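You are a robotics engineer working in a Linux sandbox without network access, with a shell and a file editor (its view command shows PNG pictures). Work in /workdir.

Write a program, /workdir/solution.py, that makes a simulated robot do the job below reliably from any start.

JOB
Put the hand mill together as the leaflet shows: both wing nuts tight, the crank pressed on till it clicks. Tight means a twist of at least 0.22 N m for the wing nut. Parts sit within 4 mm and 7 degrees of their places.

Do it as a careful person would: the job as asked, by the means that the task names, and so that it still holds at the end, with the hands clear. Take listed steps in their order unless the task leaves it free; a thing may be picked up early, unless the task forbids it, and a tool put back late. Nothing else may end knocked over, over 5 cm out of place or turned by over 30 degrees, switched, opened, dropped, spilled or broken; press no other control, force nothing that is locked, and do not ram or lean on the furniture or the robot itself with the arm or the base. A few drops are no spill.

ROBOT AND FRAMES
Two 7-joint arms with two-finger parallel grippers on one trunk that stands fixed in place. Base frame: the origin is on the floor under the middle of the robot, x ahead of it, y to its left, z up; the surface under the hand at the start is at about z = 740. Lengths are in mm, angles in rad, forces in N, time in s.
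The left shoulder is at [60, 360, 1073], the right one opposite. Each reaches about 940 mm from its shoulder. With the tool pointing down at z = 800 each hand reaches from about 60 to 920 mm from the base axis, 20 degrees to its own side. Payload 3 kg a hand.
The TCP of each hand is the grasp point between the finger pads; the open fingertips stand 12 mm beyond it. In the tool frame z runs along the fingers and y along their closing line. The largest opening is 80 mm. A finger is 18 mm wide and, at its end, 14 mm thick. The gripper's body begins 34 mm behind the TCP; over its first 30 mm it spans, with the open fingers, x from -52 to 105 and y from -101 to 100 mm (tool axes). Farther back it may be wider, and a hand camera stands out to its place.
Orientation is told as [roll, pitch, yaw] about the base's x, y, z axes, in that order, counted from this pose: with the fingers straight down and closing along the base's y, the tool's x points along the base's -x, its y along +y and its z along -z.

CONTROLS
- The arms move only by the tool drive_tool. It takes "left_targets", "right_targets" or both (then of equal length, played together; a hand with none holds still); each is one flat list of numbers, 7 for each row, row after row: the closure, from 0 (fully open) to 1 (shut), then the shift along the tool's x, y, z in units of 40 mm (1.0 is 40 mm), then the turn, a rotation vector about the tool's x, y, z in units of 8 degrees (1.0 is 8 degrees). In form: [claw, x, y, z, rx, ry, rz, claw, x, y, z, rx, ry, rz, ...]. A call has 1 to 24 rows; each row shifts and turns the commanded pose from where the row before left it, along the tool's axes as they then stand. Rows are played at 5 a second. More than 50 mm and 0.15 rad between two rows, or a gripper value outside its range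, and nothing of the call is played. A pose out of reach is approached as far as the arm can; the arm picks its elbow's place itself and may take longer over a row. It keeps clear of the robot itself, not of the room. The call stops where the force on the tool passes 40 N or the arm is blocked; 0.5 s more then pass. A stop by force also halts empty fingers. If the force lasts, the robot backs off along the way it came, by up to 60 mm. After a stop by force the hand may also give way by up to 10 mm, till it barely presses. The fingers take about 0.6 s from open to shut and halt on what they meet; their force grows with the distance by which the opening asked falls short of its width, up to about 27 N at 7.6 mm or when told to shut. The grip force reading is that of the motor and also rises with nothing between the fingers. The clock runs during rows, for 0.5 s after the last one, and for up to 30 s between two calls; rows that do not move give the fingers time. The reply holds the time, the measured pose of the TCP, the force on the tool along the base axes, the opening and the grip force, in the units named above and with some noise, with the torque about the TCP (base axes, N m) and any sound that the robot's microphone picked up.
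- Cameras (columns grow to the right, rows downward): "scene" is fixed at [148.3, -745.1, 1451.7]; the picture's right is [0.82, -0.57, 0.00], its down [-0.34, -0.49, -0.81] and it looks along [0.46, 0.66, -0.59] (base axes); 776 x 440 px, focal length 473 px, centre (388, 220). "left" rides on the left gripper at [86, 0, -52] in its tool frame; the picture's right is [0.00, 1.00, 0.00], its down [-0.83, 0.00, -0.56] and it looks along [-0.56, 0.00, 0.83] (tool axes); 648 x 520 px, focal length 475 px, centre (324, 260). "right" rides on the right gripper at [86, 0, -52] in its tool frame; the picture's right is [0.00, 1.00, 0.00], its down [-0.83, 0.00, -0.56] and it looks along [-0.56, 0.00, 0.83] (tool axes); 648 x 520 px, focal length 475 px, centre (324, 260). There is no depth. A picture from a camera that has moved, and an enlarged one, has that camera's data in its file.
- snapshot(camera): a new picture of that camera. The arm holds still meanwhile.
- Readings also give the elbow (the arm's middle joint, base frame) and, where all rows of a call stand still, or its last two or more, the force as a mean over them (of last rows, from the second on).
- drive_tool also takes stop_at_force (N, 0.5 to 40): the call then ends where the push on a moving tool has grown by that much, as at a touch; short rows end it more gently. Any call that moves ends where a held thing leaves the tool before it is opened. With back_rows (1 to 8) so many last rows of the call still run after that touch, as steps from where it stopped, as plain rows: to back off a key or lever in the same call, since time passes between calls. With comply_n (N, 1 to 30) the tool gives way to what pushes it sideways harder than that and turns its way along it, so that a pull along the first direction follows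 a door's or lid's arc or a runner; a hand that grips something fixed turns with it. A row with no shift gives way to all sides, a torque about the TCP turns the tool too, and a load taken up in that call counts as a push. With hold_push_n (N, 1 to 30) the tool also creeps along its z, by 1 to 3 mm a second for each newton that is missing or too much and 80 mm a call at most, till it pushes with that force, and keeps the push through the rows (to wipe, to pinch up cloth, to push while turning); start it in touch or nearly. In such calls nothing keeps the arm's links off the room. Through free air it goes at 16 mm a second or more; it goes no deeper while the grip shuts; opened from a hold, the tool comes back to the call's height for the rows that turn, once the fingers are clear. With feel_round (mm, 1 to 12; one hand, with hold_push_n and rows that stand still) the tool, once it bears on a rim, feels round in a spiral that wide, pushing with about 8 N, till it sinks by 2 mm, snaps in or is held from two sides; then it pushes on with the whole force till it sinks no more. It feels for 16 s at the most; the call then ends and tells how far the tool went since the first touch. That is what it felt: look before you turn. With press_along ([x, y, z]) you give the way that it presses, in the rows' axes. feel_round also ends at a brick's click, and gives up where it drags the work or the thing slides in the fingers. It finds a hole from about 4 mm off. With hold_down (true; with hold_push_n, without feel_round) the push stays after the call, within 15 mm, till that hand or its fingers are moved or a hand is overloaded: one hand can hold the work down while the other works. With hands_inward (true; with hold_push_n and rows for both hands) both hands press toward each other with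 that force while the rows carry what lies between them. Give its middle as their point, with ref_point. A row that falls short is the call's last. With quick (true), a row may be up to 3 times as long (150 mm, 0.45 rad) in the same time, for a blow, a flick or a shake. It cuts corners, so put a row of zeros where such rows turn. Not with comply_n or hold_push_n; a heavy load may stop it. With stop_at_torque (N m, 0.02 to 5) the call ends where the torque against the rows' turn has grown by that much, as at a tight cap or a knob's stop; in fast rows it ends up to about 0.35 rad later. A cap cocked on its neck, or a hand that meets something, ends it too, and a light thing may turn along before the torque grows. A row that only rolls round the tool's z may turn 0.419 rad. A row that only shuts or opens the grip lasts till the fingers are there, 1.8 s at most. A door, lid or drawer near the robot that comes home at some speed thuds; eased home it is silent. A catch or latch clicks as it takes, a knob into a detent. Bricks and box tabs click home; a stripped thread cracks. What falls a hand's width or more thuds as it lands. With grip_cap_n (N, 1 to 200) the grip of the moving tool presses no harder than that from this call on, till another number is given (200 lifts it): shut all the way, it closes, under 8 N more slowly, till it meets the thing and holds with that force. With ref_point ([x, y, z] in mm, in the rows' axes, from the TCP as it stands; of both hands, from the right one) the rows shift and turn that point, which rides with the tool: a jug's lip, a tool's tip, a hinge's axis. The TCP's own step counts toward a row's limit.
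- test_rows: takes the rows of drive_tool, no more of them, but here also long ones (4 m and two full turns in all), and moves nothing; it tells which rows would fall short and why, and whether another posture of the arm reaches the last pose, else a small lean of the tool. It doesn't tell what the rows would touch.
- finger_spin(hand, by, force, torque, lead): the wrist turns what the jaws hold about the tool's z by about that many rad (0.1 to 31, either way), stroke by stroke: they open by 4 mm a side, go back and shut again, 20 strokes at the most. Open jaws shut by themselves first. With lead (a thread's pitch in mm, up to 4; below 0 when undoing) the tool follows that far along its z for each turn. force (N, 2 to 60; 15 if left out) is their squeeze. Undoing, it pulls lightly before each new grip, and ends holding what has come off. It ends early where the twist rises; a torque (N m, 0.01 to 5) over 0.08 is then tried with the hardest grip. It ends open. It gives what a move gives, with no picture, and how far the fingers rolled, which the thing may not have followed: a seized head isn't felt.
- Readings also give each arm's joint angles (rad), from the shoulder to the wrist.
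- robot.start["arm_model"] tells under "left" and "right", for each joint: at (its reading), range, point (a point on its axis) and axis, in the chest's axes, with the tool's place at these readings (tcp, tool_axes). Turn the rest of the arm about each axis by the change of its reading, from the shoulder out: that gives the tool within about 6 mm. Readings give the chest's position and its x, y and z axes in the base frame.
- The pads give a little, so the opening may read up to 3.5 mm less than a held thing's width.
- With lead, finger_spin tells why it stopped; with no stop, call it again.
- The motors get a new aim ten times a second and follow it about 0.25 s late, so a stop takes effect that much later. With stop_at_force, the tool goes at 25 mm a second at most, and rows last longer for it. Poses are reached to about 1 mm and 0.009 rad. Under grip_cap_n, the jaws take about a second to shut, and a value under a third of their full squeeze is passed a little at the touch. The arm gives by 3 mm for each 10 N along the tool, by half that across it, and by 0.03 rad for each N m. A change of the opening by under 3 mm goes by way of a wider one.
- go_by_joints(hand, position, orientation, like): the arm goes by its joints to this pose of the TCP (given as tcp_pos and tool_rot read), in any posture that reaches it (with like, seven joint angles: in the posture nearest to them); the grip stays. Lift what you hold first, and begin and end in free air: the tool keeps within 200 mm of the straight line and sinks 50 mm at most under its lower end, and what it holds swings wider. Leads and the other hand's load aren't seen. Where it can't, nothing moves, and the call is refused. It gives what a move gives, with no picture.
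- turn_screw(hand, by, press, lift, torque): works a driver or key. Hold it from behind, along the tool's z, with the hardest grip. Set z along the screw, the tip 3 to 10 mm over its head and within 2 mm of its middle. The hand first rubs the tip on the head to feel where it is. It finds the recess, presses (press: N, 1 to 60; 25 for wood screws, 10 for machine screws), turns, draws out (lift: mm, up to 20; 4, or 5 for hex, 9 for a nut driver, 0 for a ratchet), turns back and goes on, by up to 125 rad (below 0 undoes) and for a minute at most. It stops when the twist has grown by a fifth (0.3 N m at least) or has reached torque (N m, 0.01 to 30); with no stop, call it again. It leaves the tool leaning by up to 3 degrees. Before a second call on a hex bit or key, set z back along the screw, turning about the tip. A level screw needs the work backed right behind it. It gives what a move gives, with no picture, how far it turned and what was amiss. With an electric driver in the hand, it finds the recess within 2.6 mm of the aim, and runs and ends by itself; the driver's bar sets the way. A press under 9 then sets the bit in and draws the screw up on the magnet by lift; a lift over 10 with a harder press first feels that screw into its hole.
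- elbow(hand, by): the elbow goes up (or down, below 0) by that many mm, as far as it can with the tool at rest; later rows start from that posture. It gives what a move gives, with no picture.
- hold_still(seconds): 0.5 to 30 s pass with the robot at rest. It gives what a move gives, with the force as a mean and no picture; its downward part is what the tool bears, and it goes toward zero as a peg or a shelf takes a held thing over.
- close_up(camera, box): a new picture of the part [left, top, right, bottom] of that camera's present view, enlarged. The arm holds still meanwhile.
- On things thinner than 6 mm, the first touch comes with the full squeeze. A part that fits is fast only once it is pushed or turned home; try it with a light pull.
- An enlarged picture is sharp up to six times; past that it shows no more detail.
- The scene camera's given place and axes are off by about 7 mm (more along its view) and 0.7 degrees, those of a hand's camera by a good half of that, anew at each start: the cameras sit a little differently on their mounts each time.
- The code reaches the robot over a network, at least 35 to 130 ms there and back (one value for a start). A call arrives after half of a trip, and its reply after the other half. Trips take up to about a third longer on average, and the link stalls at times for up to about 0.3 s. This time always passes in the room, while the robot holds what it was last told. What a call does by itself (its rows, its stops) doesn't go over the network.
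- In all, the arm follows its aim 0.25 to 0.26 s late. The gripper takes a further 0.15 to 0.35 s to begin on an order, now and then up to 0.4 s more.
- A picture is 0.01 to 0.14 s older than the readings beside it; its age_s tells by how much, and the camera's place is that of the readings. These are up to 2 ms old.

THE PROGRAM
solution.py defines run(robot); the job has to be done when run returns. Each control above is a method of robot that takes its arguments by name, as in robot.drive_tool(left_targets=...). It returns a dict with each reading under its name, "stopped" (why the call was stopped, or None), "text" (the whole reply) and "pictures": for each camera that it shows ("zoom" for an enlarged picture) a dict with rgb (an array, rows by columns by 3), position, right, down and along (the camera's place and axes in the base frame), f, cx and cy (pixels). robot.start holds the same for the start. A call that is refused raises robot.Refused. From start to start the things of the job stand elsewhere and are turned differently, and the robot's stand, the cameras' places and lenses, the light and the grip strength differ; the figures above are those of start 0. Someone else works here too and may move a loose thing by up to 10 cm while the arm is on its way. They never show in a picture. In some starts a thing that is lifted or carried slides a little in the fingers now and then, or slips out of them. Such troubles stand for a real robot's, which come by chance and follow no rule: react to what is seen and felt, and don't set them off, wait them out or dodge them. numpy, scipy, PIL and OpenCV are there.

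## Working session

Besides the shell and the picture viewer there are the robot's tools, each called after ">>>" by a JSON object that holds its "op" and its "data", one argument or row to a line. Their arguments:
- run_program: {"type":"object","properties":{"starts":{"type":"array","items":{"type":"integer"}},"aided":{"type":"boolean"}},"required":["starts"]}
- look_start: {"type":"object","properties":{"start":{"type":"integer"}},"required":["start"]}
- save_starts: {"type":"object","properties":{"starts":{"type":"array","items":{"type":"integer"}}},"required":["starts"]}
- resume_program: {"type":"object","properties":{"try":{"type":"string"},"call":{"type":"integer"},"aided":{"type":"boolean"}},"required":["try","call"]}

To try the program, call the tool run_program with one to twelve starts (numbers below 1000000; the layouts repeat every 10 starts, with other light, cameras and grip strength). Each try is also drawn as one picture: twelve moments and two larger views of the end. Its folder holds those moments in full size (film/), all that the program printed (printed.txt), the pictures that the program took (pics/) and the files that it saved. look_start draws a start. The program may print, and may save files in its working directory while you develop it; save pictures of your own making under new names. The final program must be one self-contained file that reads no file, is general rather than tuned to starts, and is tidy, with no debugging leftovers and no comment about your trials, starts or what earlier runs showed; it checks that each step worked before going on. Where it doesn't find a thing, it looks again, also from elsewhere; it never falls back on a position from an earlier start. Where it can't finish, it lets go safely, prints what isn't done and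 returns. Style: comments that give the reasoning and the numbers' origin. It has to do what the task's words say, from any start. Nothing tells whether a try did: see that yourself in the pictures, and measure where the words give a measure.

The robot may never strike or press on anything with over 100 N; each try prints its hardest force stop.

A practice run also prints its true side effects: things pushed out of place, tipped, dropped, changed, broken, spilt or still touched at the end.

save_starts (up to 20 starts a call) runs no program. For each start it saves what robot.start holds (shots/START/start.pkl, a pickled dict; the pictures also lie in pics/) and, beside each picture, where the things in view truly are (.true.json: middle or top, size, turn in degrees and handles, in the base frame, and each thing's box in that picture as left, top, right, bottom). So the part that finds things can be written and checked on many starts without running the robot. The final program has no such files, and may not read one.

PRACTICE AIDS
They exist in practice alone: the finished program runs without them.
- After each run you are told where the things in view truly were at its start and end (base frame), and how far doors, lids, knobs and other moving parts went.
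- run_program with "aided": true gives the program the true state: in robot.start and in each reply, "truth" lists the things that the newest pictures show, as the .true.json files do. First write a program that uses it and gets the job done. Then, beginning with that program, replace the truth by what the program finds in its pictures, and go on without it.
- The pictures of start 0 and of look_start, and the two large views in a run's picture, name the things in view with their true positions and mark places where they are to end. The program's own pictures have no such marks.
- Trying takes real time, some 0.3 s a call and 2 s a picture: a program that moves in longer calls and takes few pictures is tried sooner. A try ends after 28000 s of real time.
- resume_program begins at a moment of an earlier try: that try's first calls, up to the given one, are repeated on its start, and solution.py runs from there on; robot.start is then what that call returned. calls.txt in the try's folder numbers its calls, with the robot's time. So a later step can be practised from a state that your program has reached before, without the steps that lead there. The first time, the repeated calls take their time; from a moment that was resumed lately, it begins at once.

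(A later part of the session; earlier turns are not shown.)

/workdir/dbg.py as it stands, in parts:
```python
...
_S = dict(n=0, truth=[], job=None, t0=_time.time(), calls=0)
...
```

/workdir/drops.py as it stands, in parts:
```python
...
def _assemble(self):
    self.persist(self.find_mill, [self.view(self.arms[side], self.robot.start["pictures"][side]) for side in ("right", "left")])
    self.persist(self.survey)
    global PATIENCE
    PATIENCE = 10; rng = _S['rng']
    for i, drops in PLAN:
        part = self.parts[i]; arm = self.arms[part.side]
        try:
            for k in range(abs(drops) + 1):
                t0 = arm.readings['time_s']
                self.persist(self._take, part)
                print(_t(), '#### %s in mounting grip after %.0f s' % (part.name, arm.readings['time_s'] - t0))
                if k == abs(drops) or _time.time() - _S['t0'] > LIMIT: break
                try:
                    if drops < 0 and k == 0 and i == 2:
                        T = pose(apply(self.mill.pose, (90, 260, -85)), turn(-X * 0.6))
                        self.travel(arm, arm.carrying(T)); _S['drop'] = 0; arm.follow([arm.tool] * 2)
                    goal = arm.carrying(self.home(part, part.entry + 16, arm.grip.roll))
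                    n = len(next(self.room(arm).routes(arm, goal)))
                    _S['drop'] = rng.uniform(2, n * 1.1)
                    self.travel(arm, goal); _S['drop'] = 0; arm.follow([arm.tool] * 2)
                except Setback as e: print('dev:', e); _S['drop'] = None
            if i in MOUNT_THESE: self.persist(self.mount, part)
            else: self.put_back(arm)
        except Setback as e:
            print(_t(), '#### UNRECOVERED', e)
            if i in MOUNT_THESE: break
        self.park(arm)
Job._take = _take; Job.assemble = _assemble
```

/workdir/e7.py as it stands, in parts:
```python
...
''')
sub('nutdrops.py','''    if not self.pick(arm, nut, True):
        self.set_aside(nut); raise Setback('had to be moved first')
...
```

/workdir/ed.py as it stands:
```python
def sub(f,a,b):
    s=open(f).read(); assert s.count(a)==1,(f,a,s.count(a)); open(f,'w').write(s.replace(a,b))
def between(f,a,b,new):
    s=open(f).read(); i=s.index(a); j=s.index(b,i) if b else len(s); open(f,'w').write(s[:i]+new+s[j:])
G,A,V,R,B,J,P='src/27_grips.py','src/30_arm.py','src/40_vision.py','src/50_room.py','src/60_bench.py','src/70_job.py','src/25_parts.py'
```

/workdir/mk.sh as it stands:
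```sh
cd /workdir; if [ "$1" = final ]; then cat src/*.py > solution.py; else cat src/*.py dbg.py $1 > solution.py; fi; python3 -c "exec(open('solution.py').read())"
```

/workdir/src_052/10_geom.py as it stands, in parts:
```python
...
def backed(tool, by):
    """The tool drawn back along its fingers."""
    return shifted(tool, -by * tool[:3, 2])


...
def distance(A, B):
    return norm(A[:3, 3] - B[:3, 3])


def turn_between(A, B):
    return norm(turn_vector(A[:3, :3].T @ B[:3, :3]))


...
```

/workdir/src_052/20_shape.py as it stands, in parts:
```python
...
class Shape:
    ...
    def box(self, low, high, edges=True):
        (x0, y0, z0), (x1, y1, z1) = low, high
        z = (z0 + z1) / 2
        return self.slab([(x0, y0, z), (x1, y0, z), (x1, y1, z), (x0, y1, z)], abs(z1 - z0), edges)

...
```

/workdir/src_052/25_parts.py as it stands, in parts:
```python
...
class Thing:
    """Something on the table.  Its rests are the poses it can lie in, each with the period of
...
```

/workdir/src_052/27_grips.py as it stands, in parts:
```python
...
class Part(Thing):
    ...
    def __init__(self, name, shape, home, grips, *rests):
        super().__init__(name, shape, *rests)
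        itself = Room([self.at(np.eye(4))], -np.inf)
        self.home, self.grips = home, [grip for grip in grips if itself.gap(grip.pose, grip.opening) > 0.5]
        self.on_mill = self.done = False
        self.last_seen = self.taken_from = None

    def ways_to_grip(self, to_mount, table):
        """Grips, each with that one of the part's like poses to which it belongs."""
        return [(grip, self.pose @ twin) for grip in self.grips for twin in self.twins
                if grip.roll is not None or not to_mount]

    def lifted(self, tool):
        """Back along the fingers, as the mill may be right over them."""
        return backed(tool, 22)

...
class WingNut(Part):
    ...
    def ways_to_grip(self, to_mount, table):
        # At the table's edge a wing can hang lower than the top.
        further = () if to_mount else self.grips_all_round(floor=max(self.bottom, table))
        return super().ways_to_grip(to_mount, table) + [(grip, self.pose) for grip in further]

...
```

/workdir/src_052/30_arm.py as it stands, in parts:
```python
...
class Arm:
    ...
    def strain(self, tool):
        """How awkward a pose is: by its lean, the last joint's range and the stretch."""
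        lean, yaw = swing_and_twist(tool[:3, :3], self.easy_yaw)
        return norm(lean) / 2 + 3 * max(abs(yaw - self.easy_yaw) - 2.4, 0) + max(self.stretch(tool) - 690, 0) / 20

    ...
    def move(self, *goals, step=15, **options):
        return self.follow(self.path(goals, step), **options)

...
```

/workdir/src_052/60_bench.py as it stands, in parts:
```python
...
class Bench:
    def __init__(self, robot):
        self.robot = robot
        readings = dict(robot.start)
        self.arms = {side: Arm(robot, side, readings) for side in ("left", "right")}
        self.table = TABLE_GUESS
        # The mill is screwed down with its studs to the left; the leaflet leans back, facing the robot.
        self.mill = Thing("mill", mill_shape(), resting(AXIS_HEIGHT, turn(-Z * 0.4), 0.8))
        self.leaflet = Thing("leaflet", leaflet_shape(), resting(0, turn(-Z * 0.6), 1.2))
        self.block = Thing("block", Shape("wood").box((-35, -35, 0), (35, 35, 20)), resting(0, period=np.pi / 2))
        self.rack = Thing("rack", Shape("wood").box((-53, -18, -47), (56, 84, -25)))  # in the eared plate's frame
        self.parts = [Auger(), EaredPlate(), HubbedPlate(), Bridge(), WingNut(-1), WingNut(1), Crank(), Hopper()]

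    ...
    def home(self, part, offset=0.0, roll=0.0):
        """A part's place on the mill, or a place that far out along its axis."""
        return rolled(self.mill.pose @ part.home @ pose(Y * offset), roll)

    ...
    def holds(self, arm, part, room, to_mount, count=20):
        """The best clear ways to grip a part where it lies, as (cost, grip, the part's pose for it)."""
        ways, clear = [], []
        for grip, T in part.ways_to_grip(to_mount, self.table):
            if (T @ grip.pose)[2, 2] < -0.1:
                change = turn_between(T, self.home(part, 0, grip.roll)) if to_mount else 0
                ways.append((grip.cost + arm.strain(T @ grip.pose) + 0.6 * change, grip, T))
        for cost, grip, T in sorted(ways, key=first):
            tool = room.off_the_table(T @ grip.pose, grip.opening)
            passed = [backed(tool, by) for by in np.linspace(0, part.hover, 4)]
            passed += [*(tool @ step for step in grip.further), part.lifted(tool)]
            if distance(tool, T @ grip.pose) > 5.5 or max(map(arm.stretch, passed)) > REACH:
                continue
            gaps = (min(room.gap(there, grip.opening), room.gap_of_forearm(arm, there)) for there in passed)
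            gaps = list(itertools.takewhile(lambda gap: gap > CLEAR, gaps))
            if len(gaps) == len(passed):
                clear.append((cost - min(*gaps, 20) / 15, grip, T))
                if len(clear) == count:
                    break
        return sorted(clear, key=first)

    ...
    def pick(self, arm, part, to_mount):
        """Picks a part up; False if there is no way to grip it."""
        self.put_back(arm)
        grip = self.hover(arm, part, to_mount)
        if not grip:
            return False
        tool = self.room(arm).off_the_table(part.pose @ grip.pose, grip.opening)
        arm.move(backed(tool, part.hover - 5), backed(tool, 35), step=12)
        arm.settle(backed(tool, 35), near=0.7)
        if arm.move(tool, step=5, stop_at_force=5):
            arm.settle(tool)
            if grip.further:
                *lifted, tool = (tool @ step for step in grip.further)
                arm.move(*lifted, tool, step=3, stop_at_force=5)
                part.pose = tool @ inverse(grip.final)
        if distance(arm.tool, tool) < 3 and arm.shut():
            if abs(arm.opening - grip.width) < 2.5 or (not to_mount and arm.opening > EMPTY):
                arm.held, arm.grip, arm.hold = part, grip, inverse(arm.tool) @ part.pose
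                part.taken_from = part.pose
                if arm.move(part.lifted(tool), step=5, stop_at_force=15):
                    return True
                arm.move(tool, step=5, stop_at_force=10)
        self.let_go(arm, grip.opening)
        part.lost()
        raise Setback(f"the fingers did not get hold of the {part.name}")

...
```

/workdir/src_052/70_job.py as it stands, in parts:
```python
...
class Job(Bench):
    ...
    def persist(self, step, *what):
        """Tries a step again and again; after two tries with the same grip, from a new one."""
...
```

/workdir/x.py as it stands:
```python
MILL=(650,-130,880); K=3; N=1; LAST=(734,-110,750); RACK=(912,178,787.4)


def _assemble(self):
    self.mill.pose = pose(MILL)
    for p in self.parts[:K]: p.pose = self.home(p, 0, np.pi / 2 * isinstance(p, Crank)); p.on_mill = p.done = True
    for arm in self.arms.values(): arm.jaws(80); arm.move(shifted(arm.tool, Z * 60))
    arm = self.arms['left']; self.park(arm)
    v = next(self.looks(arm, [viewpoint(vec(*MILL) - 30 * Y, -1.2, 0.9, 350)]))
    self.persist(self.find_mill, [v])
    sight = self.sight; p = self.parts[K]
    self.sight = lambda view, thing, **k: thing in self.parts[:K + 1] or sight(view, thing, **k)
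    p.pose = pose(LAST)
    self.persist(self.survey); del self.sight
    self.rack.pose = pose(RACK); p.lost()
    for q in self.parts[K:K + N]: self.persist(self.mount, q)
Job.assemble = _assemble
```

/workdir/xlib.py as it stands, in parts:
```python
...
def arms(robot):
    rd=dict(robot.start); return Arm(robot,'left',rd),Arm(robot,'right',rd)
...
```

```bash
cd /workdir; awk '$1>=45 && $1<=345' runs/052_start124/calls.txt | awk '{d=$2-p; p=$2; if ($4=="drive_tool") printf "%s:%.1f ", $1,d; else if ($4=="test_rows") printf "t "; else printf "[%s %s@%d]\n", $1, substr($4,1,4),$2}'; ls runs/052_start124/pics/*.png | sed 's/.*\///' | tail -32 | tr '\n' ' '
```

```text
t 46:2.0 [47 snap@61]
t 49:1.6 t 51:3.0 [52 snap@68]
t 54:1.6 [55 snap@72]
t 57:2.2 [58 snap@75]
t 60:2.2 61:1.6 t 63:2.2 [64 snap@82]
65:1.7 66:0.8 67:2.2 68:0.9 69:0.8 70:0.8 71:0.9 72:2.7 73:1.3 74:1.6 [75 snap@96]
t 77:4.0 78:1.4 t 80:2.0 [81 snap@106]
t 83:3.2 [84 snap@111]
t 86:3.6 [87 snap@116]
88:5.2 t 90:3.9 [91 snap@126]
92:1.6 93:0.8 94:2.2 95:0.9 96:0.8 97:0.9 98:0.8 99:0.8 100:2.7 101:1.3 102:1.6 t 104:3.1 105:0.8 t 107:4.1 [108 snap@149]
[109 clos@149]
110:1.2 111:0.9 [112 snap@151]
[113 clos@151]
114:2.3 115:0.9 116:0.8 117:0.8 118:0.9 119:5.4 120:1.2 121:1.1 122:2.0 123:1.3 t 125:2.4 126:0.8 127:0.9 128:0.8 129:3.3 130:1.0 131:1.4 [132 snap@179]
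[133 clos@179]
134:1.4 t 136:3.4 [137 snap@184]
138:1.5 139:0.9 140:0.8 141:0.8 142:0.9 143:0.8 144:2.1 145:0.8 146:0.8 147:0.9 148:0.8 149:0.8 150:3.1 151:0.8 152:1.6 t 154:4.7 [155 snap@207]
[156 clos@207]
157:1.0 158:0.9 [159 snap@209]
[160 clos@210]
161:1.2 162:0.9 163:0.8 164:0.8 165:0.9 166:2.0 167:1.1 168:2.0 169:1.2 t 171:5.5 172:0.8 173:0.8 174:0.9 175:0.8 176:0.9 177:3.5 178:1.0 179:1.5 [180 snap@237]
[181 clos@237]
182:1.4 t 184:4.4 [185 snap@243]
186:1.6 187:0.9 188:0.8 189:0.9 190:0.8 191:0.8 192:2.1 193:0.8 194:0.8 195:0.9 196:0.8 197:0.8 198:2.5 199:0.8 200:1.6 t 202:5.4 203:1.1 [204 snap@268]
[205 clos@268]
206:1.2 207:0.9 208:0.8 209:0.8 210:0.9 211:0.8 [212 snap@274]
[213 clos@274]
214:1.2 215:0.9 216:0.8 217:1.0 218:0.8 219:1.5 220:1.2 221:2.1 222:1.2 t 224:5.0 225:0.8 226:0.9 227:0.8 228:0.9 229:2.7 230:1.1 231:1.4 [232 snap@299]
[233 clos@299]
234:1.7 t 236:2.8 [237 snap@304]
238:1.6 239:0.8 240:2.0 241:0.8 242:0.9 243:0.8 244:0.9 245:0.8 246:3.4 247:1.3 248:1.8 t 250:3.0 [251 snap@322]
[252 clos@322]
253:1.4 254:0.8 255:0.9 256:0.8 257:0.8 258:0.9 [259 snap@328]
[260 clos@328]
261:1.2 262:0.8 263:0.9 264:0.8 265:0.8 266:1.2 267:1.0 [268 snap@335]
[269 clos@335]
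270:1.1 271:0.8 272:0.9 273:0.8 274:0.8 275:3.1 276:1.2 277:2.0 278:1.3 t 280:2.9 281:0.8 282:0.8 283:2.0 284:1.1 285:1.4 [286 snap@357]
[287 clos@357]
288:1.5 t 290:5.4 291:1.8 [292 snap@366]
293:1.2 294:0.8 295:0.8 296:0.9 297:0.8 298:0.9 299:2.1 300:0.9 301:0.8 302:0.8 303:0.9 304:0.8 305:2.9 306:1.4 307:1.6 t 309:3.6 310:0.8 t 312:1.2 [313 snap@390]
[314 clos@390]
315:1.3 316:0.8 317:0.8 318:0.9 319:0.8 320:0.9 [321 snap@395]
[322 clos@396]
323:1.0 324:0.8 325:0.9 326:0.8 327:0.8 328:0.9 [329 snap@401]
[330 clos@401]
331:1.0 332:0.9 333:0.8 334:0.8 335:0.9 336:1.5 337:5.4 338:1.7 339:1.0 340:5.5 341:0.8 342:1.2 343:0.9 344:0.8 345:0.8 724_left.png 725_zoom.png 733_left.png 734_zoom.png 747_left.png 748_zoom.png 752_right.png 780_right.png 783_right.png 786_right.png 792_right.png 807_right.png 813_right.png 816_right.png 819_right.png 825_right.png 836_right.png 839_right.png 848_right.png 866_right.png 867_zoom.png 873_right.png 874_zoom.png 895_right.png 896_zoom.png 900_right.png 924_right.png 925_zoom.png 932_right.png 933_zoom.png 943_right.png 944_zoom.png 
```

View /workdir/runs/052_start124/film.png

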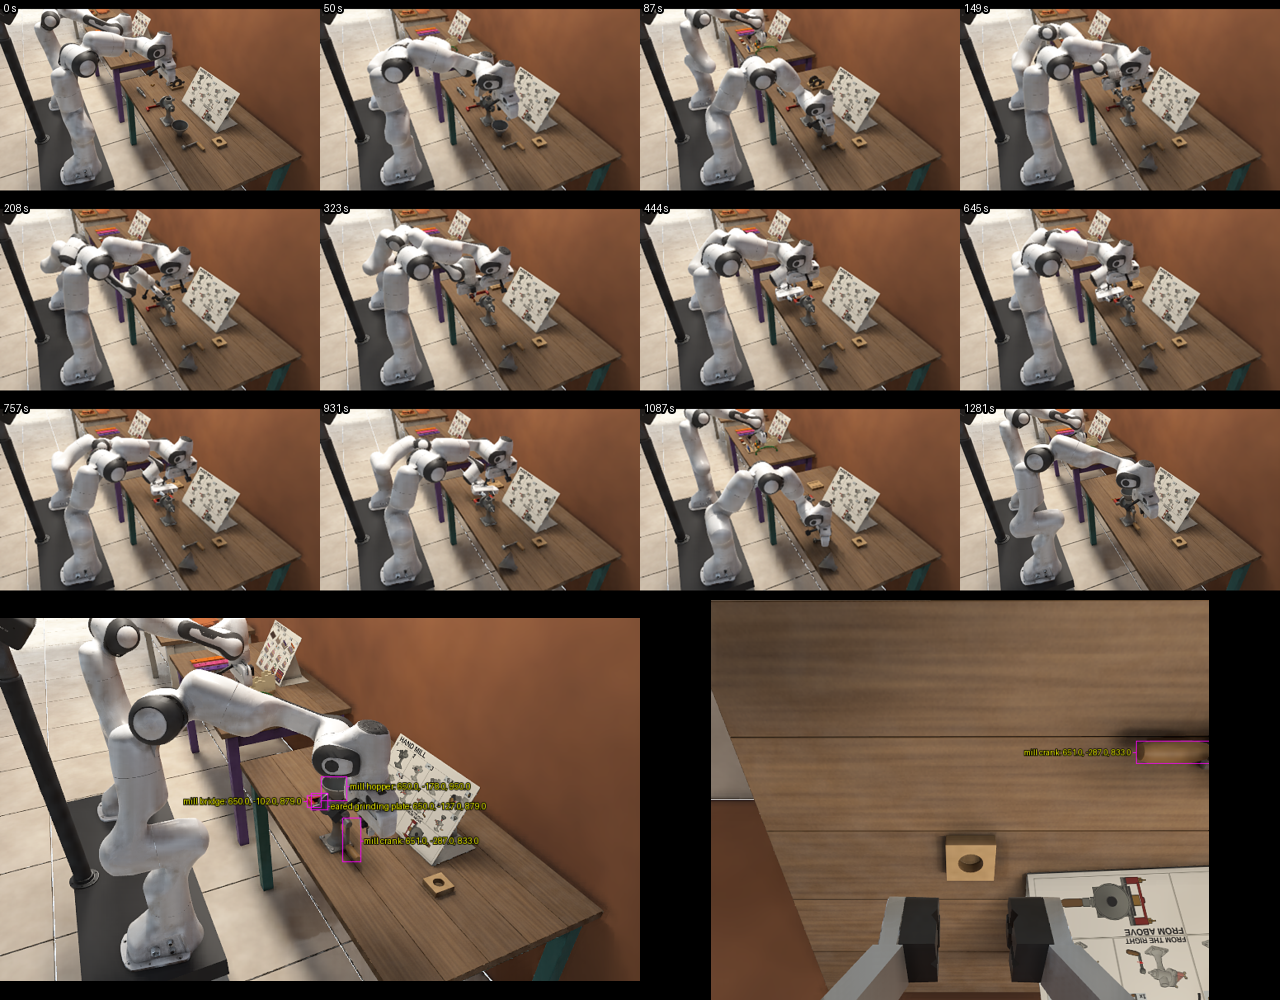

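```bash
cd /workdir && awk '$1>=480' runs/052_start124/calls.txt | awk '{d=$2-p; p=$2; if ($4=="drive_tool") printf "%s:%.1f ", $1,d; else if ($4=="test_rows") printf "t "; else printf "[%s %s@%d]\n", $1, substr($4,1,4),$2}' | awk '{ if (length($0)>420) print substr($0,1,120) " ... " substr($0,length($0)-280); else print }'; grep -h "STOP" runs/053*/log.txt | cut -c1-260
```

```text
480:667.1 481:0.8 482:0.8 483:2.8 484:2.1 [485 snap@673]
[486 clos@673]
487:2.0 t 489:5.4 490:2.3 [491 snap@683]
492:1.1 493:0.9 494:0.8 495:0.8 496:0.9 497:0.8 498:2.2 499:0.8 500:0.9 501:0.8 502:1.0 503:0.9 504:2.0 505:1.3 506:1.6 t 508:5.4 509:5.5 510:0.8 t 512:1.6 [513 snap@714]
[514 clos@714]
515:2.3 516:0.8 517:0.8 [518 snap@718]
[519 clos@718]
520:1.2 521:0.8 522:0.9 523:0.8 524:0.8 525:1.7 526:5.5 527:1.9 528:1.0 529:5.5 530:0.9 531:1.2 532:1.9 533:5.5 534:1.6  ... .8 634:0.8 635:0.9 636:0.8 637:0.8 638:0.9 639:0.8 640:0.8 641:0.9 642:0.8 643:1.4 644:1.1 645:5.4 646:1.2 647:1.3 648:0.8 649:0.8 650:0.9 651:1.2 652:1.6 653:0.8 654:0.9 655:0.8 656:0.8 657:0.9 658:0.8 659:0.9 660:0.8 661:0.8 662:0.8 663:0.9 664:0.8 665:1.3 666:2.0 [667 snap@985]
[668 clos@985]
669:1.7 670:2.0 t 672:2.9 673:0.8 t 675:1.7 [676 snap@995]
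[677 clos@995]
678:2.7 679:3.1 680:1.2 681:1.9 682:2.0 683:0.8 684:0.9 685:0.8 686:0.8 687:0.9 688:1.4 689:2.0 [690 snap@1013]
[691 clos@1014]
692:2.2 t 694:3.6 [695 snap@1020]
696:1.6 697:0.8 698:0.9 699:2.0 700:0.8 701:0.9 702:0.8 703:0.9 704:0.8 705:3.2 706:1.3 707:1.6 t 709:2.6 710:1.3 t 712:4.3 t 714:0.8 t 716:4.6 t 718:3.6 719:1.4 t 721:2.0 [722 snap@1057]
t 724:4.0 [725 snap@1063]
t 727:3.6 [728 snap@1069]
t 730:0.9 731:1.2 t 733:2.7 [734 snap@1078]
735:1.6 736:0.8 737:0.8 738:0.9 739:2.0 740:0.9 741:0.8 742:0.8 743:1.0 744:0.8 745:2.9 746:0.8 747:1.6 [748 snap@1094]
t 750:3.7 751:1.5 t 753:3.3 [754 snap@1104]
t 756:3.2 [757 snap@1110]
t 759:3.6 [760 snap@1115]
t 762:0.8 763:1.5 t 765:2.2 [766 snap@1124]
767:1.6 768:0.8 769:0.9 770:0.8 771:0.8 772:2.1 773:0.8 774:2.9 775:0.8 776:1.7 [777 snap@1137]
t 779:3.6 [780 snap@1142]
781:1.1 782:2.9 783:1.3 784:2.1 785:1.2 t 787:3.6 [788 snap@1155]
789:1.6 790:0.8 791:0.8 792:2.3 793:0.8 794:0.8 795:0.9 796:0.8 797:0.8 798:2.9 799:1.3 800:1.7 t 802:3.3 803:0.8 t 805:4.6 [806 snap@1179]
[807 clos@1180]
808:1.2 809:0.9 810:0.8 811:0.8 812:0.9 [813 snap@1184]
[814 clos@1184]
815:1.2 816:0.8 817:0.9 818:2.5 819:0.8 820:1.2 821:0.9 822:1.2 823:0.8 824:1.3 825:0.8 826:1.2 827:0.9 t 829:1.4 830:4.2 831:1.2 832:0.9 833:2.0 [834 snap@1209]
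[835 clos@1209]
836:4.4 t 838:5.0 [839 snap@1219]
840:1.5 841:0.9 842:0.8 843:0.8 844:0.9 845:2.2 846:0.9 847:0.8 848:0.8 849:0.9 850:0.8 851:2.8 852:1.4 853:1.6 t 855:4.6 t 857:3.1 t 859:3.5 860:0.8 t 862:4.0 [863 snap@1253]
[864 clos@1253]
865:2.6 866:0.8 867:0.9 868:0.8 869:0.8 870:0.9 [871 snap@1260]
[872 clos@1260]
873:2.6 874:0.8 875:0.9 876:0.8 877:0.8 878:2.3 879:1.0 880:2.0 [881 snap@1272]
[882 clos@1272]
t 884:4.1 t 886:2.6 
     [ 364 #292] STOP stopped in row 12 (left hand): the held thing left the tool; the commanded pose is now the measured one [] [ 0.7  0.8 -0.2] [636.3  43.6 807.9] 0.0
     [1131 #777] STOP None ['heard: snap'] [  3.5 -10.1  -2.9] [ 745.6 -301.9  885.8] 23.6
     [1027 #722] STOP None ['heard: snap'] [ 0.8 -9.4 -2.4] [ 746.  -250.1  884.3] 23.4
```

```bash
cd /workdir && python3 - <<'E'
from ed import *
sub(B,'''        self.rack = Thing("rack", Shape("wood").box((-53, -18, -47), (56, 84, -25)))  # in the eared plate's frame
''','''        # The rack is placed by the eared plate in it, which is seen from afar; hence 6 mm are added all round.
        self.rack = Thing("rack", Shape("wood").box((-62, -24, -47), (62, 90, -25)))
''')
sub(G,'''        self.last_seen = self.taken_from = None
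''','''        self.last_seen = self.taken_from = None
        self.misses = []  # the tool's poses from which it was not got hold of
''')
sub(G,'''    def lifted(self, tool):
        """Back along the fingers''','''    def missed_from(self, tool):
        return sum(distance(tool, miss) < 15 and turn_between(tool, miss) < 0.5 for miss in self.misses)

    def lifted(self, tool):
        """Back along the fingers''')
sub(B,'''        """The best clear ways to grip a part where it lies, as (cost, grip, the part's pose for it)."""
        ways, clear = [], []
        for grip, T in part.ways_to_grip(to_mount, self.table):
            if (T @ grip.pose)[2, 2] < -0.1:
                change = turn_between(T, self.home(part, 0, grip.roll)) if to_mount else 0
                ways.append((grip.cost + arm.strain(T @ grip.pose) + 0.6 * change, grip, T))
''','''        """The best clear ways to grip a part where it lies, as (cost, grip, the part's pose for it).
        A way that has failed twice is left out: something that is not known must be in it."""
        ways, clear = [], []
        for grip, T in part.ways_to_grip(to_mount, self.table):
            tool = T @ grip.pose
            if tool[2, 2] < -0.1 and part.missed_from(tool) < 2:
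                change = turn_between(T, self.home(part, 0, grip.roll)) if to_mount else 0
                ways.append((grip.cost + arm.strain(tool) + 0.6 * change + 3 * part.missed_from(tool), grip, T))
''')
sub(B,'''        arm.move(backed(tool, part.hover - 5), backed(tool, 35), step=12)
''','''        part.misses.append(tool)  # till it has been lifted
        arm.move(backed(tool, part.hover - 5), backed(tool, 35), step=12)
''')
sub(B,'''                if arm.move(part.lifted(tool), step=5, stop_at_force=15):
                    return True
''','''                if arm.move(part.lifted(tool), step=5, stop_at_force=15):
                    part.misses.clear()
                    return True
''')
s=open('drops.py').read()
s=s.replace("    for i, drops in PLAN:\n","    for i, drops in PLANS[int(rng.integers(len(PLANS)))]:\n").replace("rng.uniform(2, n * 1.1)","rng.uniform(2, n * 1.3)")
s=s.replace("            if i in MOUNT_THESE: break\n","            if i in MOUNT_THESE: broken = True\n").replace("if i in MOUNT_THESE: self.persist(self.mount, part)","if i in MOUNT_THESE and not broken: self.persist(self.mount, part)").replace("rng = _S['rng']\n","rng = _S['rng']; broken = False\n")
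s=s.replace("        part = self.parts[i]; arm = self.arms[part.side]\n","        part = self.parts[i]; arm = self.arms[part.side]\n        if _time.time() - _S['t0'] > LIMIT: break\n")
s=s.replace("    self.persist(self.survey)\n","    self.persist(self.survey)\n    for part in self.parts[3:6]: self.persist(self.make_room, part)\n")
open('drops.py','w').write(s)
E
sed -n '/^def _take/,$p' drops.py; (echo; echo "PLANS=[[(0,2),(1,2),(2,2),(3,2),(5,3),(4,3),(6,2),(7,2)],[(0,0),(6,3),(7,3),(1,1),(2,2),(3,2),(4,3),(5,3)]]; MOUNT_THESE=(0,1,2,3); LIMIT=2000; SEED=0"; cat drops.py) > x.py; sh mk.sh x.py
```

```text
def _take(self, part):
    arm = self.arms[part.side]
    if not (arm.held is part and arm.grip.roll is not None): self.fetch(arm, part)
def _assemble(self):
    self.persist(self.find_mill, [self.view(self.arms[side], self.robot.start["pictures"][side]) for side in ("right", "left")])
    self.persist(self.survey)
    for part in self.parts[3:6]: self.persist(self.make_room, part)
    global PATIENCE
    PATIENCE = 10; rng = _S['rng']; broken = False
    for i, drops in PLANS[int(rng.integers(len(PLANS)))]:
        part = self.parts[i]; arm = self.arms[part.side]
        if _time.time() - _S['t0'] > LIMIT: break
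        try:
            for k in range(abs(drops) + 1):
                t0 = arm.readings['time_s']
                self.persist(self._take, part)
                print(_t(), '#### %s in mounting grip after %.0f s' % (part.name, arm.readings['time_s'] - t0))
                if k == abs(drops) or _time.time() - _S['t0'] > LIMIT: break
                try:
                    if drops < 0 and k == 0 and i == 2:
                        T = pose(apply(self.mill.pose, (90, 260, -85)), turn(-X * 0.6))
                        self.travel(arm, arm.carrying(T)); _S['drop'] = 0; arm.follow([arm.tool] * 2)
                    goal = arm.carrying(self.home(part, part.entry + 16, arm.grip.roll))
                    n = len(next(self.room(arm).routes(arm, goal)))
                    _S['drop'] = rng.uniform(2, n * 1.3)
                    self.travel(arm, goal); _S['drop'] = 0; arm.follow([arm.tool] * 2)
                except Setback as e: print('dev:', e); _S['drop'] = None
            if i in MOUNT_THESE and not broken: self.persist(self.mount, part)
            else: self.put_back(arm)
        except Setback as e:
            print(_t(), '#### UNRECOVERED', e)
            if i in MOUNT_THESE: broken = True
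        self.park(arm)
Job._take = _take; Job.assemble = _assemble
```

>>> {"op": "run_program", "data": {
  "starts": [80,81,82,83,84,85,86,87,88,89,90,91],
  "aided": true
}}

```text
start 80: the program ran to its end; ended at 918 s after 510 calls; force stops 0; side effects: mill hopper on the floor; mill hopper was dropped, not set down; picture: runs/054_start80/film.png
truly, at the start (base frame, mm): mill auger middle [566.0, 243.0, 758.0], turned -13.0 degrees; eared grinding plate middle [910.0, 178.0, 787.0], turned 0.0 degrees; hubbed grinding plate middle [910.0, 253.0, 786.0], turned 121.0 degrees; mill bridge middle [684.0, 26.0, 750.0], turned 73.0 degrees; mill hopper middle [820.0, -364.0, 782.0], turned 80.0 degrees; wing nut middle [842.0, 361.0, 751.0], turned -107.0 degrees; wing nut middle [671.0, 304.0, 751.0], turned -131.0 degrees; mill crank middle [660.0, -440.0, 752.0], turned 153.0 degrees
truly, at the end (base frame, mm): mill auger middle [650.0, -178.0, 879.0], turned 176.0 degrees; eared grinding plate middle [910.0, 178.0, 787.0], turned 0.0 degrees; hubbed grinding plate middle [910.0, 253.0, 786.0], turned 121.0 degrees; mill bridge middle [650.0, 39.0, 750.0], turned 73.0 degrees; mill hopper middle [965.0, 912.0, 42.0], turned 132.0 degrees; wing nut middle [842.0, 361.0, 751.0], turned -107.0 degrees; wing nut middle [671.0, 304.0, 751.0], turned -131.0 degrees; mill crank middle [664.0, -659.0, 752.0], turned 175.0 degrees
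the hopper down.
Trying again: there is no place to put the hopper down.
Trying again: there is no place to put the hopper down.
Trying again: there is no place to put the hopper down.
Trying again: there is no place to put the hopper down.
Trying again: there is no place to put the hopper down.
Trying again: there is no place to put the hopper down.
Trying again: there is no place to put the hopper down.
Trying again: there is no place to put the hopper down.
Trying again: there is no place to put the hopper down.
Not done: eared plate, hubbed plate, bridge, wing nut, wing nut, crank, hopper

start 81: the program ran to its end; ended at 1433 s after 982 calls; force stops 0; side effects: mill disc on the floor; mill hopper on the floor; mill disc is still touched; mill ring was dropped, not set down; mill crank was dropped, not set down; mill hopper was dropped, not set down; picture: runs/054_start81/film.png
truly, at the start (base frame, mm): mill auger middle [680.0, 192.0, 758.0], turned 24.0 degrees; eared grinding plate middle [910.0, 178.0, 787.0], turned 0.0 degrees; hubbed grinding plate middle [910.0, 253.0, 786.0], turned 121.0 degrees; mill bridge middle [648.0, -4.0, 750.0], turned 90.0 degrees; mill hopper middle [775.0, -390.0, 782.0], turned 115.0 degrees; wing nut middle [780.0, 205.0, 751.0], turned -25.0 degrees; wing nut middle [606.0, -60.0, 751.0], turned 26.0 degrees; mill crank middle [596.0, -394.0, 752.0], turned 179.0 degrees
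truly, at the end (base frame, mm): mill auger middle [650.0, -179.0, 879.0], turned 179.0 degrees; eared grinding plate middle [650.0, -126.0, 879.0], turned -2.0 degrees; hubbed grinding plate middle [173.0, 50.0, 66.0], turned -85.0 degrees; mill bridge middle [648.0, -4.0, 750.0], turned 90.0 degrees; wing nut middle [780.0, 205.0, 751.0], turned -25.0 degrees; wing nut middle [613.0, 79.0, 751.0], turned 71.0 degrees; mill crank middle [650.0, -420.0, 752.0], turned 9.0 degrees
Trying again: the hopper slipped out of the fingers.
Trying again: the left arm was stopped on its way.
Trying again: the hopper had to be pushed.
Trying again: the hopper had to be pushed.
Trying again: the hopper is not to be seen.
Trying again: the left arm has no clear way.
Trying again: the left arm has no clear way.
Trying again: the left arm has no clear way.
Trying again: the left arm has no clear way.
Trying again: the eared plate slipped out of the fingers.
Trying again: the hubbed plate is not to be seen.
Not done: hubbed plate, bridge, wing nut, wing nut, crank, hopper

start 82: the program ran to its end; ended at 2200 s after 1478 calls; force stops 1, the hardest at 40 N; side effects: none; picture: runs/054_start82/film.png
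truly, at the start (base frame, mm): mill auger middle [611.0, 302.0, 758.0], turned -32.0 degrees; eared grinding plate middle [910.0, 278.0, 787.0], turned 0.0 degrees; hubbed grinding plate middle [910.0, 353.0, 786.0], turned 121.0 degrees; mill bridge middle [746.0, 64.0, 750.0], turned 96.0 degrees; mill hopper middle [809.0, -251.0, 782.0], turned 15.0 degrees; wing nut middle [717.0, 133.0, 751.0], turned 10.0 degrees; wing nut middle [593.0, 109.0, 751.0], turned -99.0 degrees; mill crank middle [589.0, -306.0, 752.0], turned 177.0 degrees
truly, at the end (base frame, mm): mill auger middle [650.0, -79.0, 879.0], turned 179.0 degrees; eared grinding plate middle [649.0, 18.0, 743.0], turned -96.0 degrees; hubbed grinding plate middle [796.0, 258.0, 760.0], turned 77.0 degrees; mill bridge middle [612.0, 317.0, 761.0], turned 80.0 degrees; mill hopper middle [809.0, -251.0, 782.0], turned 15.0 degrees; wing nut middle [730.0, 178.0, 751.0], turned 12.0 degrees; wing nut middle [530.0, 68.0, 751.0], turned -95.0 degrees; mill crank middle [589.0, -306.0, 752.0], turned 177.0 degrees
e so that it can be mounted.
Trying again: the bridge does not come to lie so that it can be mounted.
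Trying again: the bridge does not come to lie so that it can be mounted.
Trying again: the fingers did not get hold of the bridge.
Trying again: the fingers did not get hold of the bridge.
Trying again: the fingers did not get hold of the bridge.
Trying again: the fingers did not get hold of the bridge.
Trying again: the wing nut lay too close to the bridge.
Trying again: the fingers did not get hold of the bridge.
Not done: eared plate, hubbed plate, bridge, wing nut, wing nut, crank, hopper

start 83: the program ran to its end; ended at 1366 s after 983 calls; force stops 0; side effects: none; picture: runs/054_start83/film.png
truly, at the start (base frame, mm): mill auger middle [570.0, 293.0, 758.0], turned -6.0 degrees; eared grinding plate middle [910.0, 278.0, 787.0], turned 0.0 degrees; hubbed grinding plate middle [910.0, 353.0, 786.0], turned 121.0 degrees; mill bridge middle [745.0, 165.0, 750.0], turned 80.0 degrees; mill hopper middle [735.0, -197.0, 782.0], turned 38.0 degrees; wing nut middle [680.0, 86.0, 751.0], turned 167.0 degrees; wing nut middle [794.0, 376.0, 751.0], turned 69.0 degrees; mill crank middle [694.0, -396.0, 752.0], turned 162.0 degrees
truly, at the end (base frame, mm): mill auger middle [650.0, -79.0, 879.0], turned 178.0 degrees; eared grinding plate middle [650.0, -26.0, 879.0], turned 176.0 degrees; hubbed grinding plate middle [886.0, 414.0, 754.0], turned 86.0 degrees; mill bridge middle [649.0, 140.0, 750.0], turned 85.0 degrees; mill hopper middle [735.0, -197.0, 782.0], turned 38.0 degrees; wing nut middle [728.0, 340.0, 751.0], turned -154.0 degrees; wing nut middle [608.0, 380.0, 751.0], turned -118.0 degrees; mill crank middle [689.0, -411.0, 752.0], turned 164.0 degrees
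Trying again: the wing nut lay too close to the hubbed plate.
Trying again: the hubbed plate cannot be got at.
Trying again: the fingers did not get hold of the wing nut.
Not done: hubbed plate, bridge, wing nut, wing nut, crank, hopper

start 84: the program ran to its end; ended at 1421 s after 969 calls; force stops 0; side effects: mill bridge was dropped, not set down; mill auger was dropped, not set down; picture: runs/054_start84/film.png
truly, at the start (base frame, mm): mill auger middle [609.0, 233.0, 758.0], turned 0.0 degrees; eared grinding plate middle [910.0, 178.0, 787.0], turned 0.0 degrees; hubbed grinding plate middle [910.0, 253.0, 786.0], turned 121.0 degrees; mill bridge middle [629.0, -1.0, 750.0], turned 81.0 degrees; mill hopper middle [653.0, -335.0, 782.0], turned 161.0 degrees; wing nut middle [658.0, 82.0, 751.0], turned -88.0 degrees; wing nut middle [739.0, 298.0, 751.0], turned 163.0 degrees; mill crank middle [668.0, -486.0, 752.0], turned -177.0 degrees
truly, at the end (base frame, mm): eared grinding plate middle [650.0, -126.0, 879.0], turned 89.0 degrees; hubbed grinding plate middle [650.0, -109.0, 878.0], turned 0.0 degrees; mill bridge middle [650.0, -102.0, 879.0], turned 90.0 degrees; mill hopper middle [653.0, -335.0, 782.0], turned 161.0 degrees; wing nut middle [610.0, 41.0, 751.0], turned -136.0 degrees; wing nut middle [769.0, 79.0, 751.0], turned -135.0 degrees; mill crank middle [668.0, -486.0, 752.0], turned -177.0 degrees
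Trying again: the bridge lay too close to the auger.
Not done: wing nut, wing nut, crank, hopper

start 85: the program ran to its end; ended at 1337 s after 882 calls; force stops 0; side effects: mill disc on the floor; picture: runs/054_start85/film.png
truly, at the start (base frame, mm): mill auger middle [583.0, 255.0, 758.0], turned 20.0 degrees; eared grinding plate middle [910.0, 228.0, 787.0], turned 0.0 degrees; hubbed grinding plate middle [910.0, 303.0, 786.0], turned 121.0 degrees; mill bridge middle [708.0, 74.0, 750.0], turned 113.0 degrees; mill hopper middle [786.0, -242.0, 782.0], turned -42.0 degrees; wing nut middle [814.0, 347.0, 751.0], turned 79.0 degrees; wing nut middle [685.0, 336.0, 751.0], turned 153.0 degrees; mill crank middle [606.0, -380.0, 752.0], turned -153.0 degrees
truly, at the end (base frame, mm): mill auger middle [650.0, -126.0, 879.0], turned 116.0 degrees; eared grinding plate middle [650.0, -76.0, 879.0], turned -2.0 degrees; hubbed grinding plate middle [684.0, 444.0, 14.0], turned 172.0 degrees; mill bridge middle [610.0, 209.0, 750.0], turned 110.0 degrees; mill hopper middle [611.0, -531.0, 782.0], turned -75.0 degrees; wing nut middle [814.0, 347.0, 751.0], turned 79.0 degrees; wing nut middle [685.0, 339.0, 751.0], turned 154.0 degrees; mill crank middle [607.0, -376.0, 752.0], turned -167.0 degrees
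Trying again: the bridge lay too close to the eared plate.
Trying again: the bridge lay too close to the hubbed plate.
Trying again: the hubbed plate is not to be seen.
Not done: hubbed plate, bridge, wing nut, wing nut, crank, hopper

start 86: the program ran to its end; ended at 1488 s after 990 calls; force stops 0; side effects: mill disc on the floor; picture: runs/054_start86/film.png
truly, at the start (base frame, mm): mill auger middle [610.0, 287.0, 758.0], turned 3.0 degrees; eared grinding plate middle [960.0, 228.0, 787.0], turned 0.0 degrees; hubbed grinding plate middle [960.0, 303.0, 786.0], turned 121.0 degrees; mill bridge middle [740.0, 26.0, 750.0], turned 90.0 degrees; mill hopper middle [796.0, -176.0, 782.0], turned 39.0 degrees; wing nut middle [814.0, 117.0, 751.0], turned 159.0 degrees; wing nut middle [715.0, 265.0, 751.0], turned -33.0 degrees; mill crank middle [740.0, -338.0, 752.0], turned 166.0 degrees
truly, at the end (base frame, mm): mill auger middle [700.0, -129.0, 879.0], turned 95.0 degrees; eared grinding plate middle [700.0, -76.0, 879.0], turned -1.0 degrees; hubbed grinding plate middle [1243.0, 433.0, 19.0], turned -94.0 degrees; mill bridge middle [660.0, 90.0, 750.0], turned 87.0 degrees; mill hopper middle [796.0, -176.0, 782.0], turned 39.0 degrees; wing nut middle [778.0, 168.0, 751.0], turned -17.0 degrees; wing nut middle [713.0, 266.0, 751.0], turned -33.0 degrees; mill crank middle [740.0, -338.0, 752.0], turned 166.0 degrees
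Trying again: the fingers did not get hold of the eared plate.
Trying again: the bridge lay too close to the eared plate.
Trying again: the eared plate slipped out of the fingers.
Trying again: the hubbed plate is not to be seen.
Not done: hubbed plate, bridge, wing nut, wing nut, crank, hopper

start 87: the program ran to its end; ended at 1336 s after 975 calls; force stops 0; side effects: none; picture: runs/054_start87/film.png
truly, at the start (base frame, mm): mill auger middle [596.0, 328.0, 758.0], turned 2.0 degrees; eared grinding plate middle [910.0, 278.0, 787.0], turned 0.0 degrees; hubbed grinding plate middle [910.0, 353.0, 786.0], turned 121.0 degrees; mill bridge middle [731.0, 166.0, 750.0], turned 80.0 degrees; mill hopper middle [745.0, -209.0, 782.0], turned -20.0 degrees; wing nut middle [767.0, 403.0, 751.0], turned -113.0 degrees; wing nut middle [586.0, 60.0, 751.0], turned -116.0 degrees; mill crank middle [693.0, -398.0, 752.0], turned 148.0 degrees
truly, at the end (base frame, mm): mill auger middle [650.0, -79.0, 879.0], turned 3.0 degrees; eared grinding plate middle [650.0, -26.0, 879.0], turned 91.0 degrees; hubbed grinding plate middle [650.0, -9.0, 878.0], turned -180.0 degrees; mill bridge middle [649.0, -2.0, 879.0], turned 91.0 degrees; mill hopper middle [745.0, -209.0, 782.0], turned -20.0 degrees; wing nut middle [731.0, 140.0, 751.0], turned 163.0 degrees; wing nut middle [651.0, 379.0, 751.0], turned -119.0 degrees; mill crank middle [693.0, -398.0, 752.0], turned 148.0 degrees
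Trying again: the bridge lay too close to the eared plate.
Trying again: the wing nut lay too close to the hubbed plate.
Trying again: the hubbed plate had to be pushed.
Trying again: the wing nut lay too close to the hubbed plate.
Trying again: the hubbed plate cannot be got at.
Not done: wing nut, wing nut, crank, hopper

start 88: the program ran to its end; ended at 1279 s after 883 calls; force stops 0; side effects: mill disc on the floor; mill hopper on the floor; mill bridge was dropped, not set down; mill hopper was dropped, not set down; mill ring was dropped, not set down; picture: runs/054_start88/film.png
truly, at the start (base frame, mm): mill auger middle [678.0, 280.0, 758.0], turned -6.0 degrees; eared grinding plate middle [910.0, 228.0, 787.0], turned 0.0 degrees; hubbed grinding plate middle [910.0, 303.0, 786.0], turned 121.0 degrees; mill bridge middle [622.0, 72.0, 750.0], turned 84.0 degrees; mill hopper middle [813.0, -296.0, 782.0], turned 100.0 degrees; wing nut middle [794.0, 122.0, 751.0], turned 151.0 degrees; wing nut middle [782.0, 301.0, 751.0], turned 12.0 degrees; mill crank middle [631.0, -345.0, 752.0], turned 173.0 degrees
truly, at the end (base frame, mm): mill auger middle [650.0, -129.0, 879.0], turned 2.0 degrees; eared grinding plate middle [650.0, -76.0, 879.0], turned -177.0 degrees; hubbed grinding plate middle [-381.0, 268.0, 14.0], turned -130.0 degrees; mill bridge middle [612.0, 92.0, 750.0], turned 72.0 degrees; wing nut middle [653.0, 250.0, 751.0], turned -140.0 degrees; wing nut middle [782.0, 301.0, 751.0], turned 12.0 degrees; mill crank middle [608.0, -610.0, 752.0], turned 179.0 degrees
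Trying again: the hopper lay too close to the crank.
Trying again: the hopper is not to be seen.
Trying again: the left arm has no clear way.
Trying again: the left arm has no clear way.
Trying again: the hubbed plate is not to be seen.
Not done: hubbed plate, bridge, wing nut, wing nut, crank, hopper

start 89: the program ran to its end; ended at 1866 s after 1260 calls; force stops 0; side effects: none; picture: runs/054_start89/film.png
truly, at the start (base frame, mm): mill auger middle [591.0, 399.0, 758.0], turned 4.0 degrees; eared grinding plate middle [910.0, 378.0, 787.0], turned 0.0 degrees; hubbed grinding plate middle [910.0, 453.0, 786.0], turned 121.0 degrees; mill bridge middle [633.0, 252.0, 750.0], turned 104.0 degrees; mill hopper middle [722.0, -117.0, 782.0], turned -27.0 degrees; wing nut middle [646.0, 119.0, 751.0], turned 12.0 degrees; wing nut middle [820.0, 315.0, 751.0], turned -98.0 degrees; mill crank middle [609.0, -293.0, 752.0], turned 160.0 degrees
truly, at the end (base frame, mm): mill auger middle [650.0, 21.0, 879.0], turned 1.0 degrees; eared grinding plate middle [650.0, 74.0, 879.0], turned -91.0 degrees; hubbed grinding plate middle [721.0, 203.0, 754.0], turned 79.0 degrees; mill bridge middle [724.0, 164.0, 761.0], turned -116.0 degrees; mill hopper middle [722.0, -117.0, 782.0], turned -27.0 degrees; wing nut middle [730.0, 398.0, 751.0], turned 12.0 degrees; wing nut middle [820.0, 315.0, 751.0], turned -98.0 degrees; mill crank middle [609.0, -293.0, 752.0], turned 160.0 degrees
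d of the hubbed plate.
Trying again: the fingers did not get hold of the hubbed plate.
Trying again: the fingers did not get hold of the hubbed plate.
Trying again: the fingers did not get hold of the hubbed plate.
Trying again: the fingers did not get hold of the bridge.
Trying again: the fingers did not get hold of the bridge.
Trying again: the fingers did not get hold of the bridge.
Trying again: the bridge had to be pushed.
Trying again: the fingers did not get hold of the bridge.
Trying again: the bridge is not to be seen.
Not done: hubbed plate, bridge, wing nut, wing nut, crank, hopper

start 90: the program ran to its end; ended at 1350 s after 967 calls; force stops 0; side effects: mill disc was dropped, not set down; mill auger was dropped, not set down; mill bridge was dropped, not set down; picture: runs/054_start90/film.png
truly, at the start (base frame, mm): mill auger middle [566.0, 243.0, 758.0], turned -13.0 degrees; eared grinding plate middle [910.0, 178.0, 787.0], turned 0.0 degrees; hubbed grinding plate middle [910.0, 253.0, 786.0], turned 121.0 degrees; mill bridge middle [684.0, 26.0, 750.0], turned 73.0 degrees; mill hopper middle [820.0, -364.0, 782.0], turned 80.0 degrees; wing nut middle [842.0, 361.0, 751.0], turned -107.0 degrees; wing nut middle [671.0, 304.0, 751.0], turned -131.0 degrees; mill crank middle [660.0, -440.0, 752.0], turned 153.0 degrees
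truly, at the end (base frame, mm): mill auger middle [650.0, -179.0, 879.0], turned 0.0 degrees; eared grinding plate middle [650.0, -127.0, 879.0], turned -12.0 degrees; hubbed grinding plate middle [650.0, -109.0, 878.0], turned 0.0 degrees; mill bridge middle [650.0, -102.0, 879.0], turned 90.0 degrees; mill hopper middle [820.0, -364.0, 782.0], turned 80.0 degrees; wing nut middle [651.0, 42.0, 751.0], turned 72.0 degrees; wing nut middle [671.0, 304.0, 751.0], turned -131.0 degrees; mill crank middle [660.0, -440.0, 752.0], turned 153.0 degrees
Trying again: the auger is not home.
Trying again: the auger is not home.
Trying again: the bridge lay too close to the eared plate.
Trying again: the fingers did not get hold of the wing nut.
Not done: wing nut, wing nut, crank, hopper

start 91: the program ran to its end; ended at 1366 s after 926 calls; force stops 1, the hardest at 40 N; side effects: none; picture: runs/054_start91/film.png
truly, at the start (base frame, mm): mill auger middle [680.0, 192.0, 758.0], turned 24.0 degrees; eared grinding plate middle [910.0, 178.0, 787.0], turned 0.0 degrees; hubbed grinding plate middle [910.0, 253.0, 786.0], turned 121.0 degrees; mill bridge middle [648.0, -4.0, 750.0], turned 90.0 degrees; mill hopper middle [775.0, -390.0, 782.0], turned 115.0 degrees; wing nut middle [780.0, 205.0, 751.0], turned -25.0 degrees; wing nut middle [606.0, -60.0, 751.0], turned 26.0 degrees; mill crank middle [596.0, -394.0, 752.0], turned 179.0 degrees
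truly, at the end (base frame, mm): mill auger middle [650.0, -179.0, 879.0], turned 179.0 degrees; eared grinding plate middle [650.0, -126.0, 879.0], turned 93.0 degrees; hubbed grinding plate middle [650.0, -109.0, 878.0], turned 0.0 degrees; mill bridge middle [650.0, -102.0, 879.0], turned 90.0 degrees; mill hopper middle [775.0, -390.0, 782.0], turned 115.0 degrees; wing nut middle [729.0, 39.0, 751.0], turned 179.0 degrees; wing nut middle [653.0, -112.0, 747.0], turned -35.0 degrees; mill crank middle [612.0, -499.0, 752.0], turned 179.0 degrees
Trying again: the fingers did not get hold of the wing nut.
Trying again: the left arm was stopped on its way.
Trying again: the fingers did not get hold of the wing nut.
Trying again: the fingers did not get hold of the wing nut.
Trying again: the fingers did not get hold of the wing nut.
Trying again: the wing nut cannot be got at.
Not done: wing nut, wing nut, crank, hopper
```

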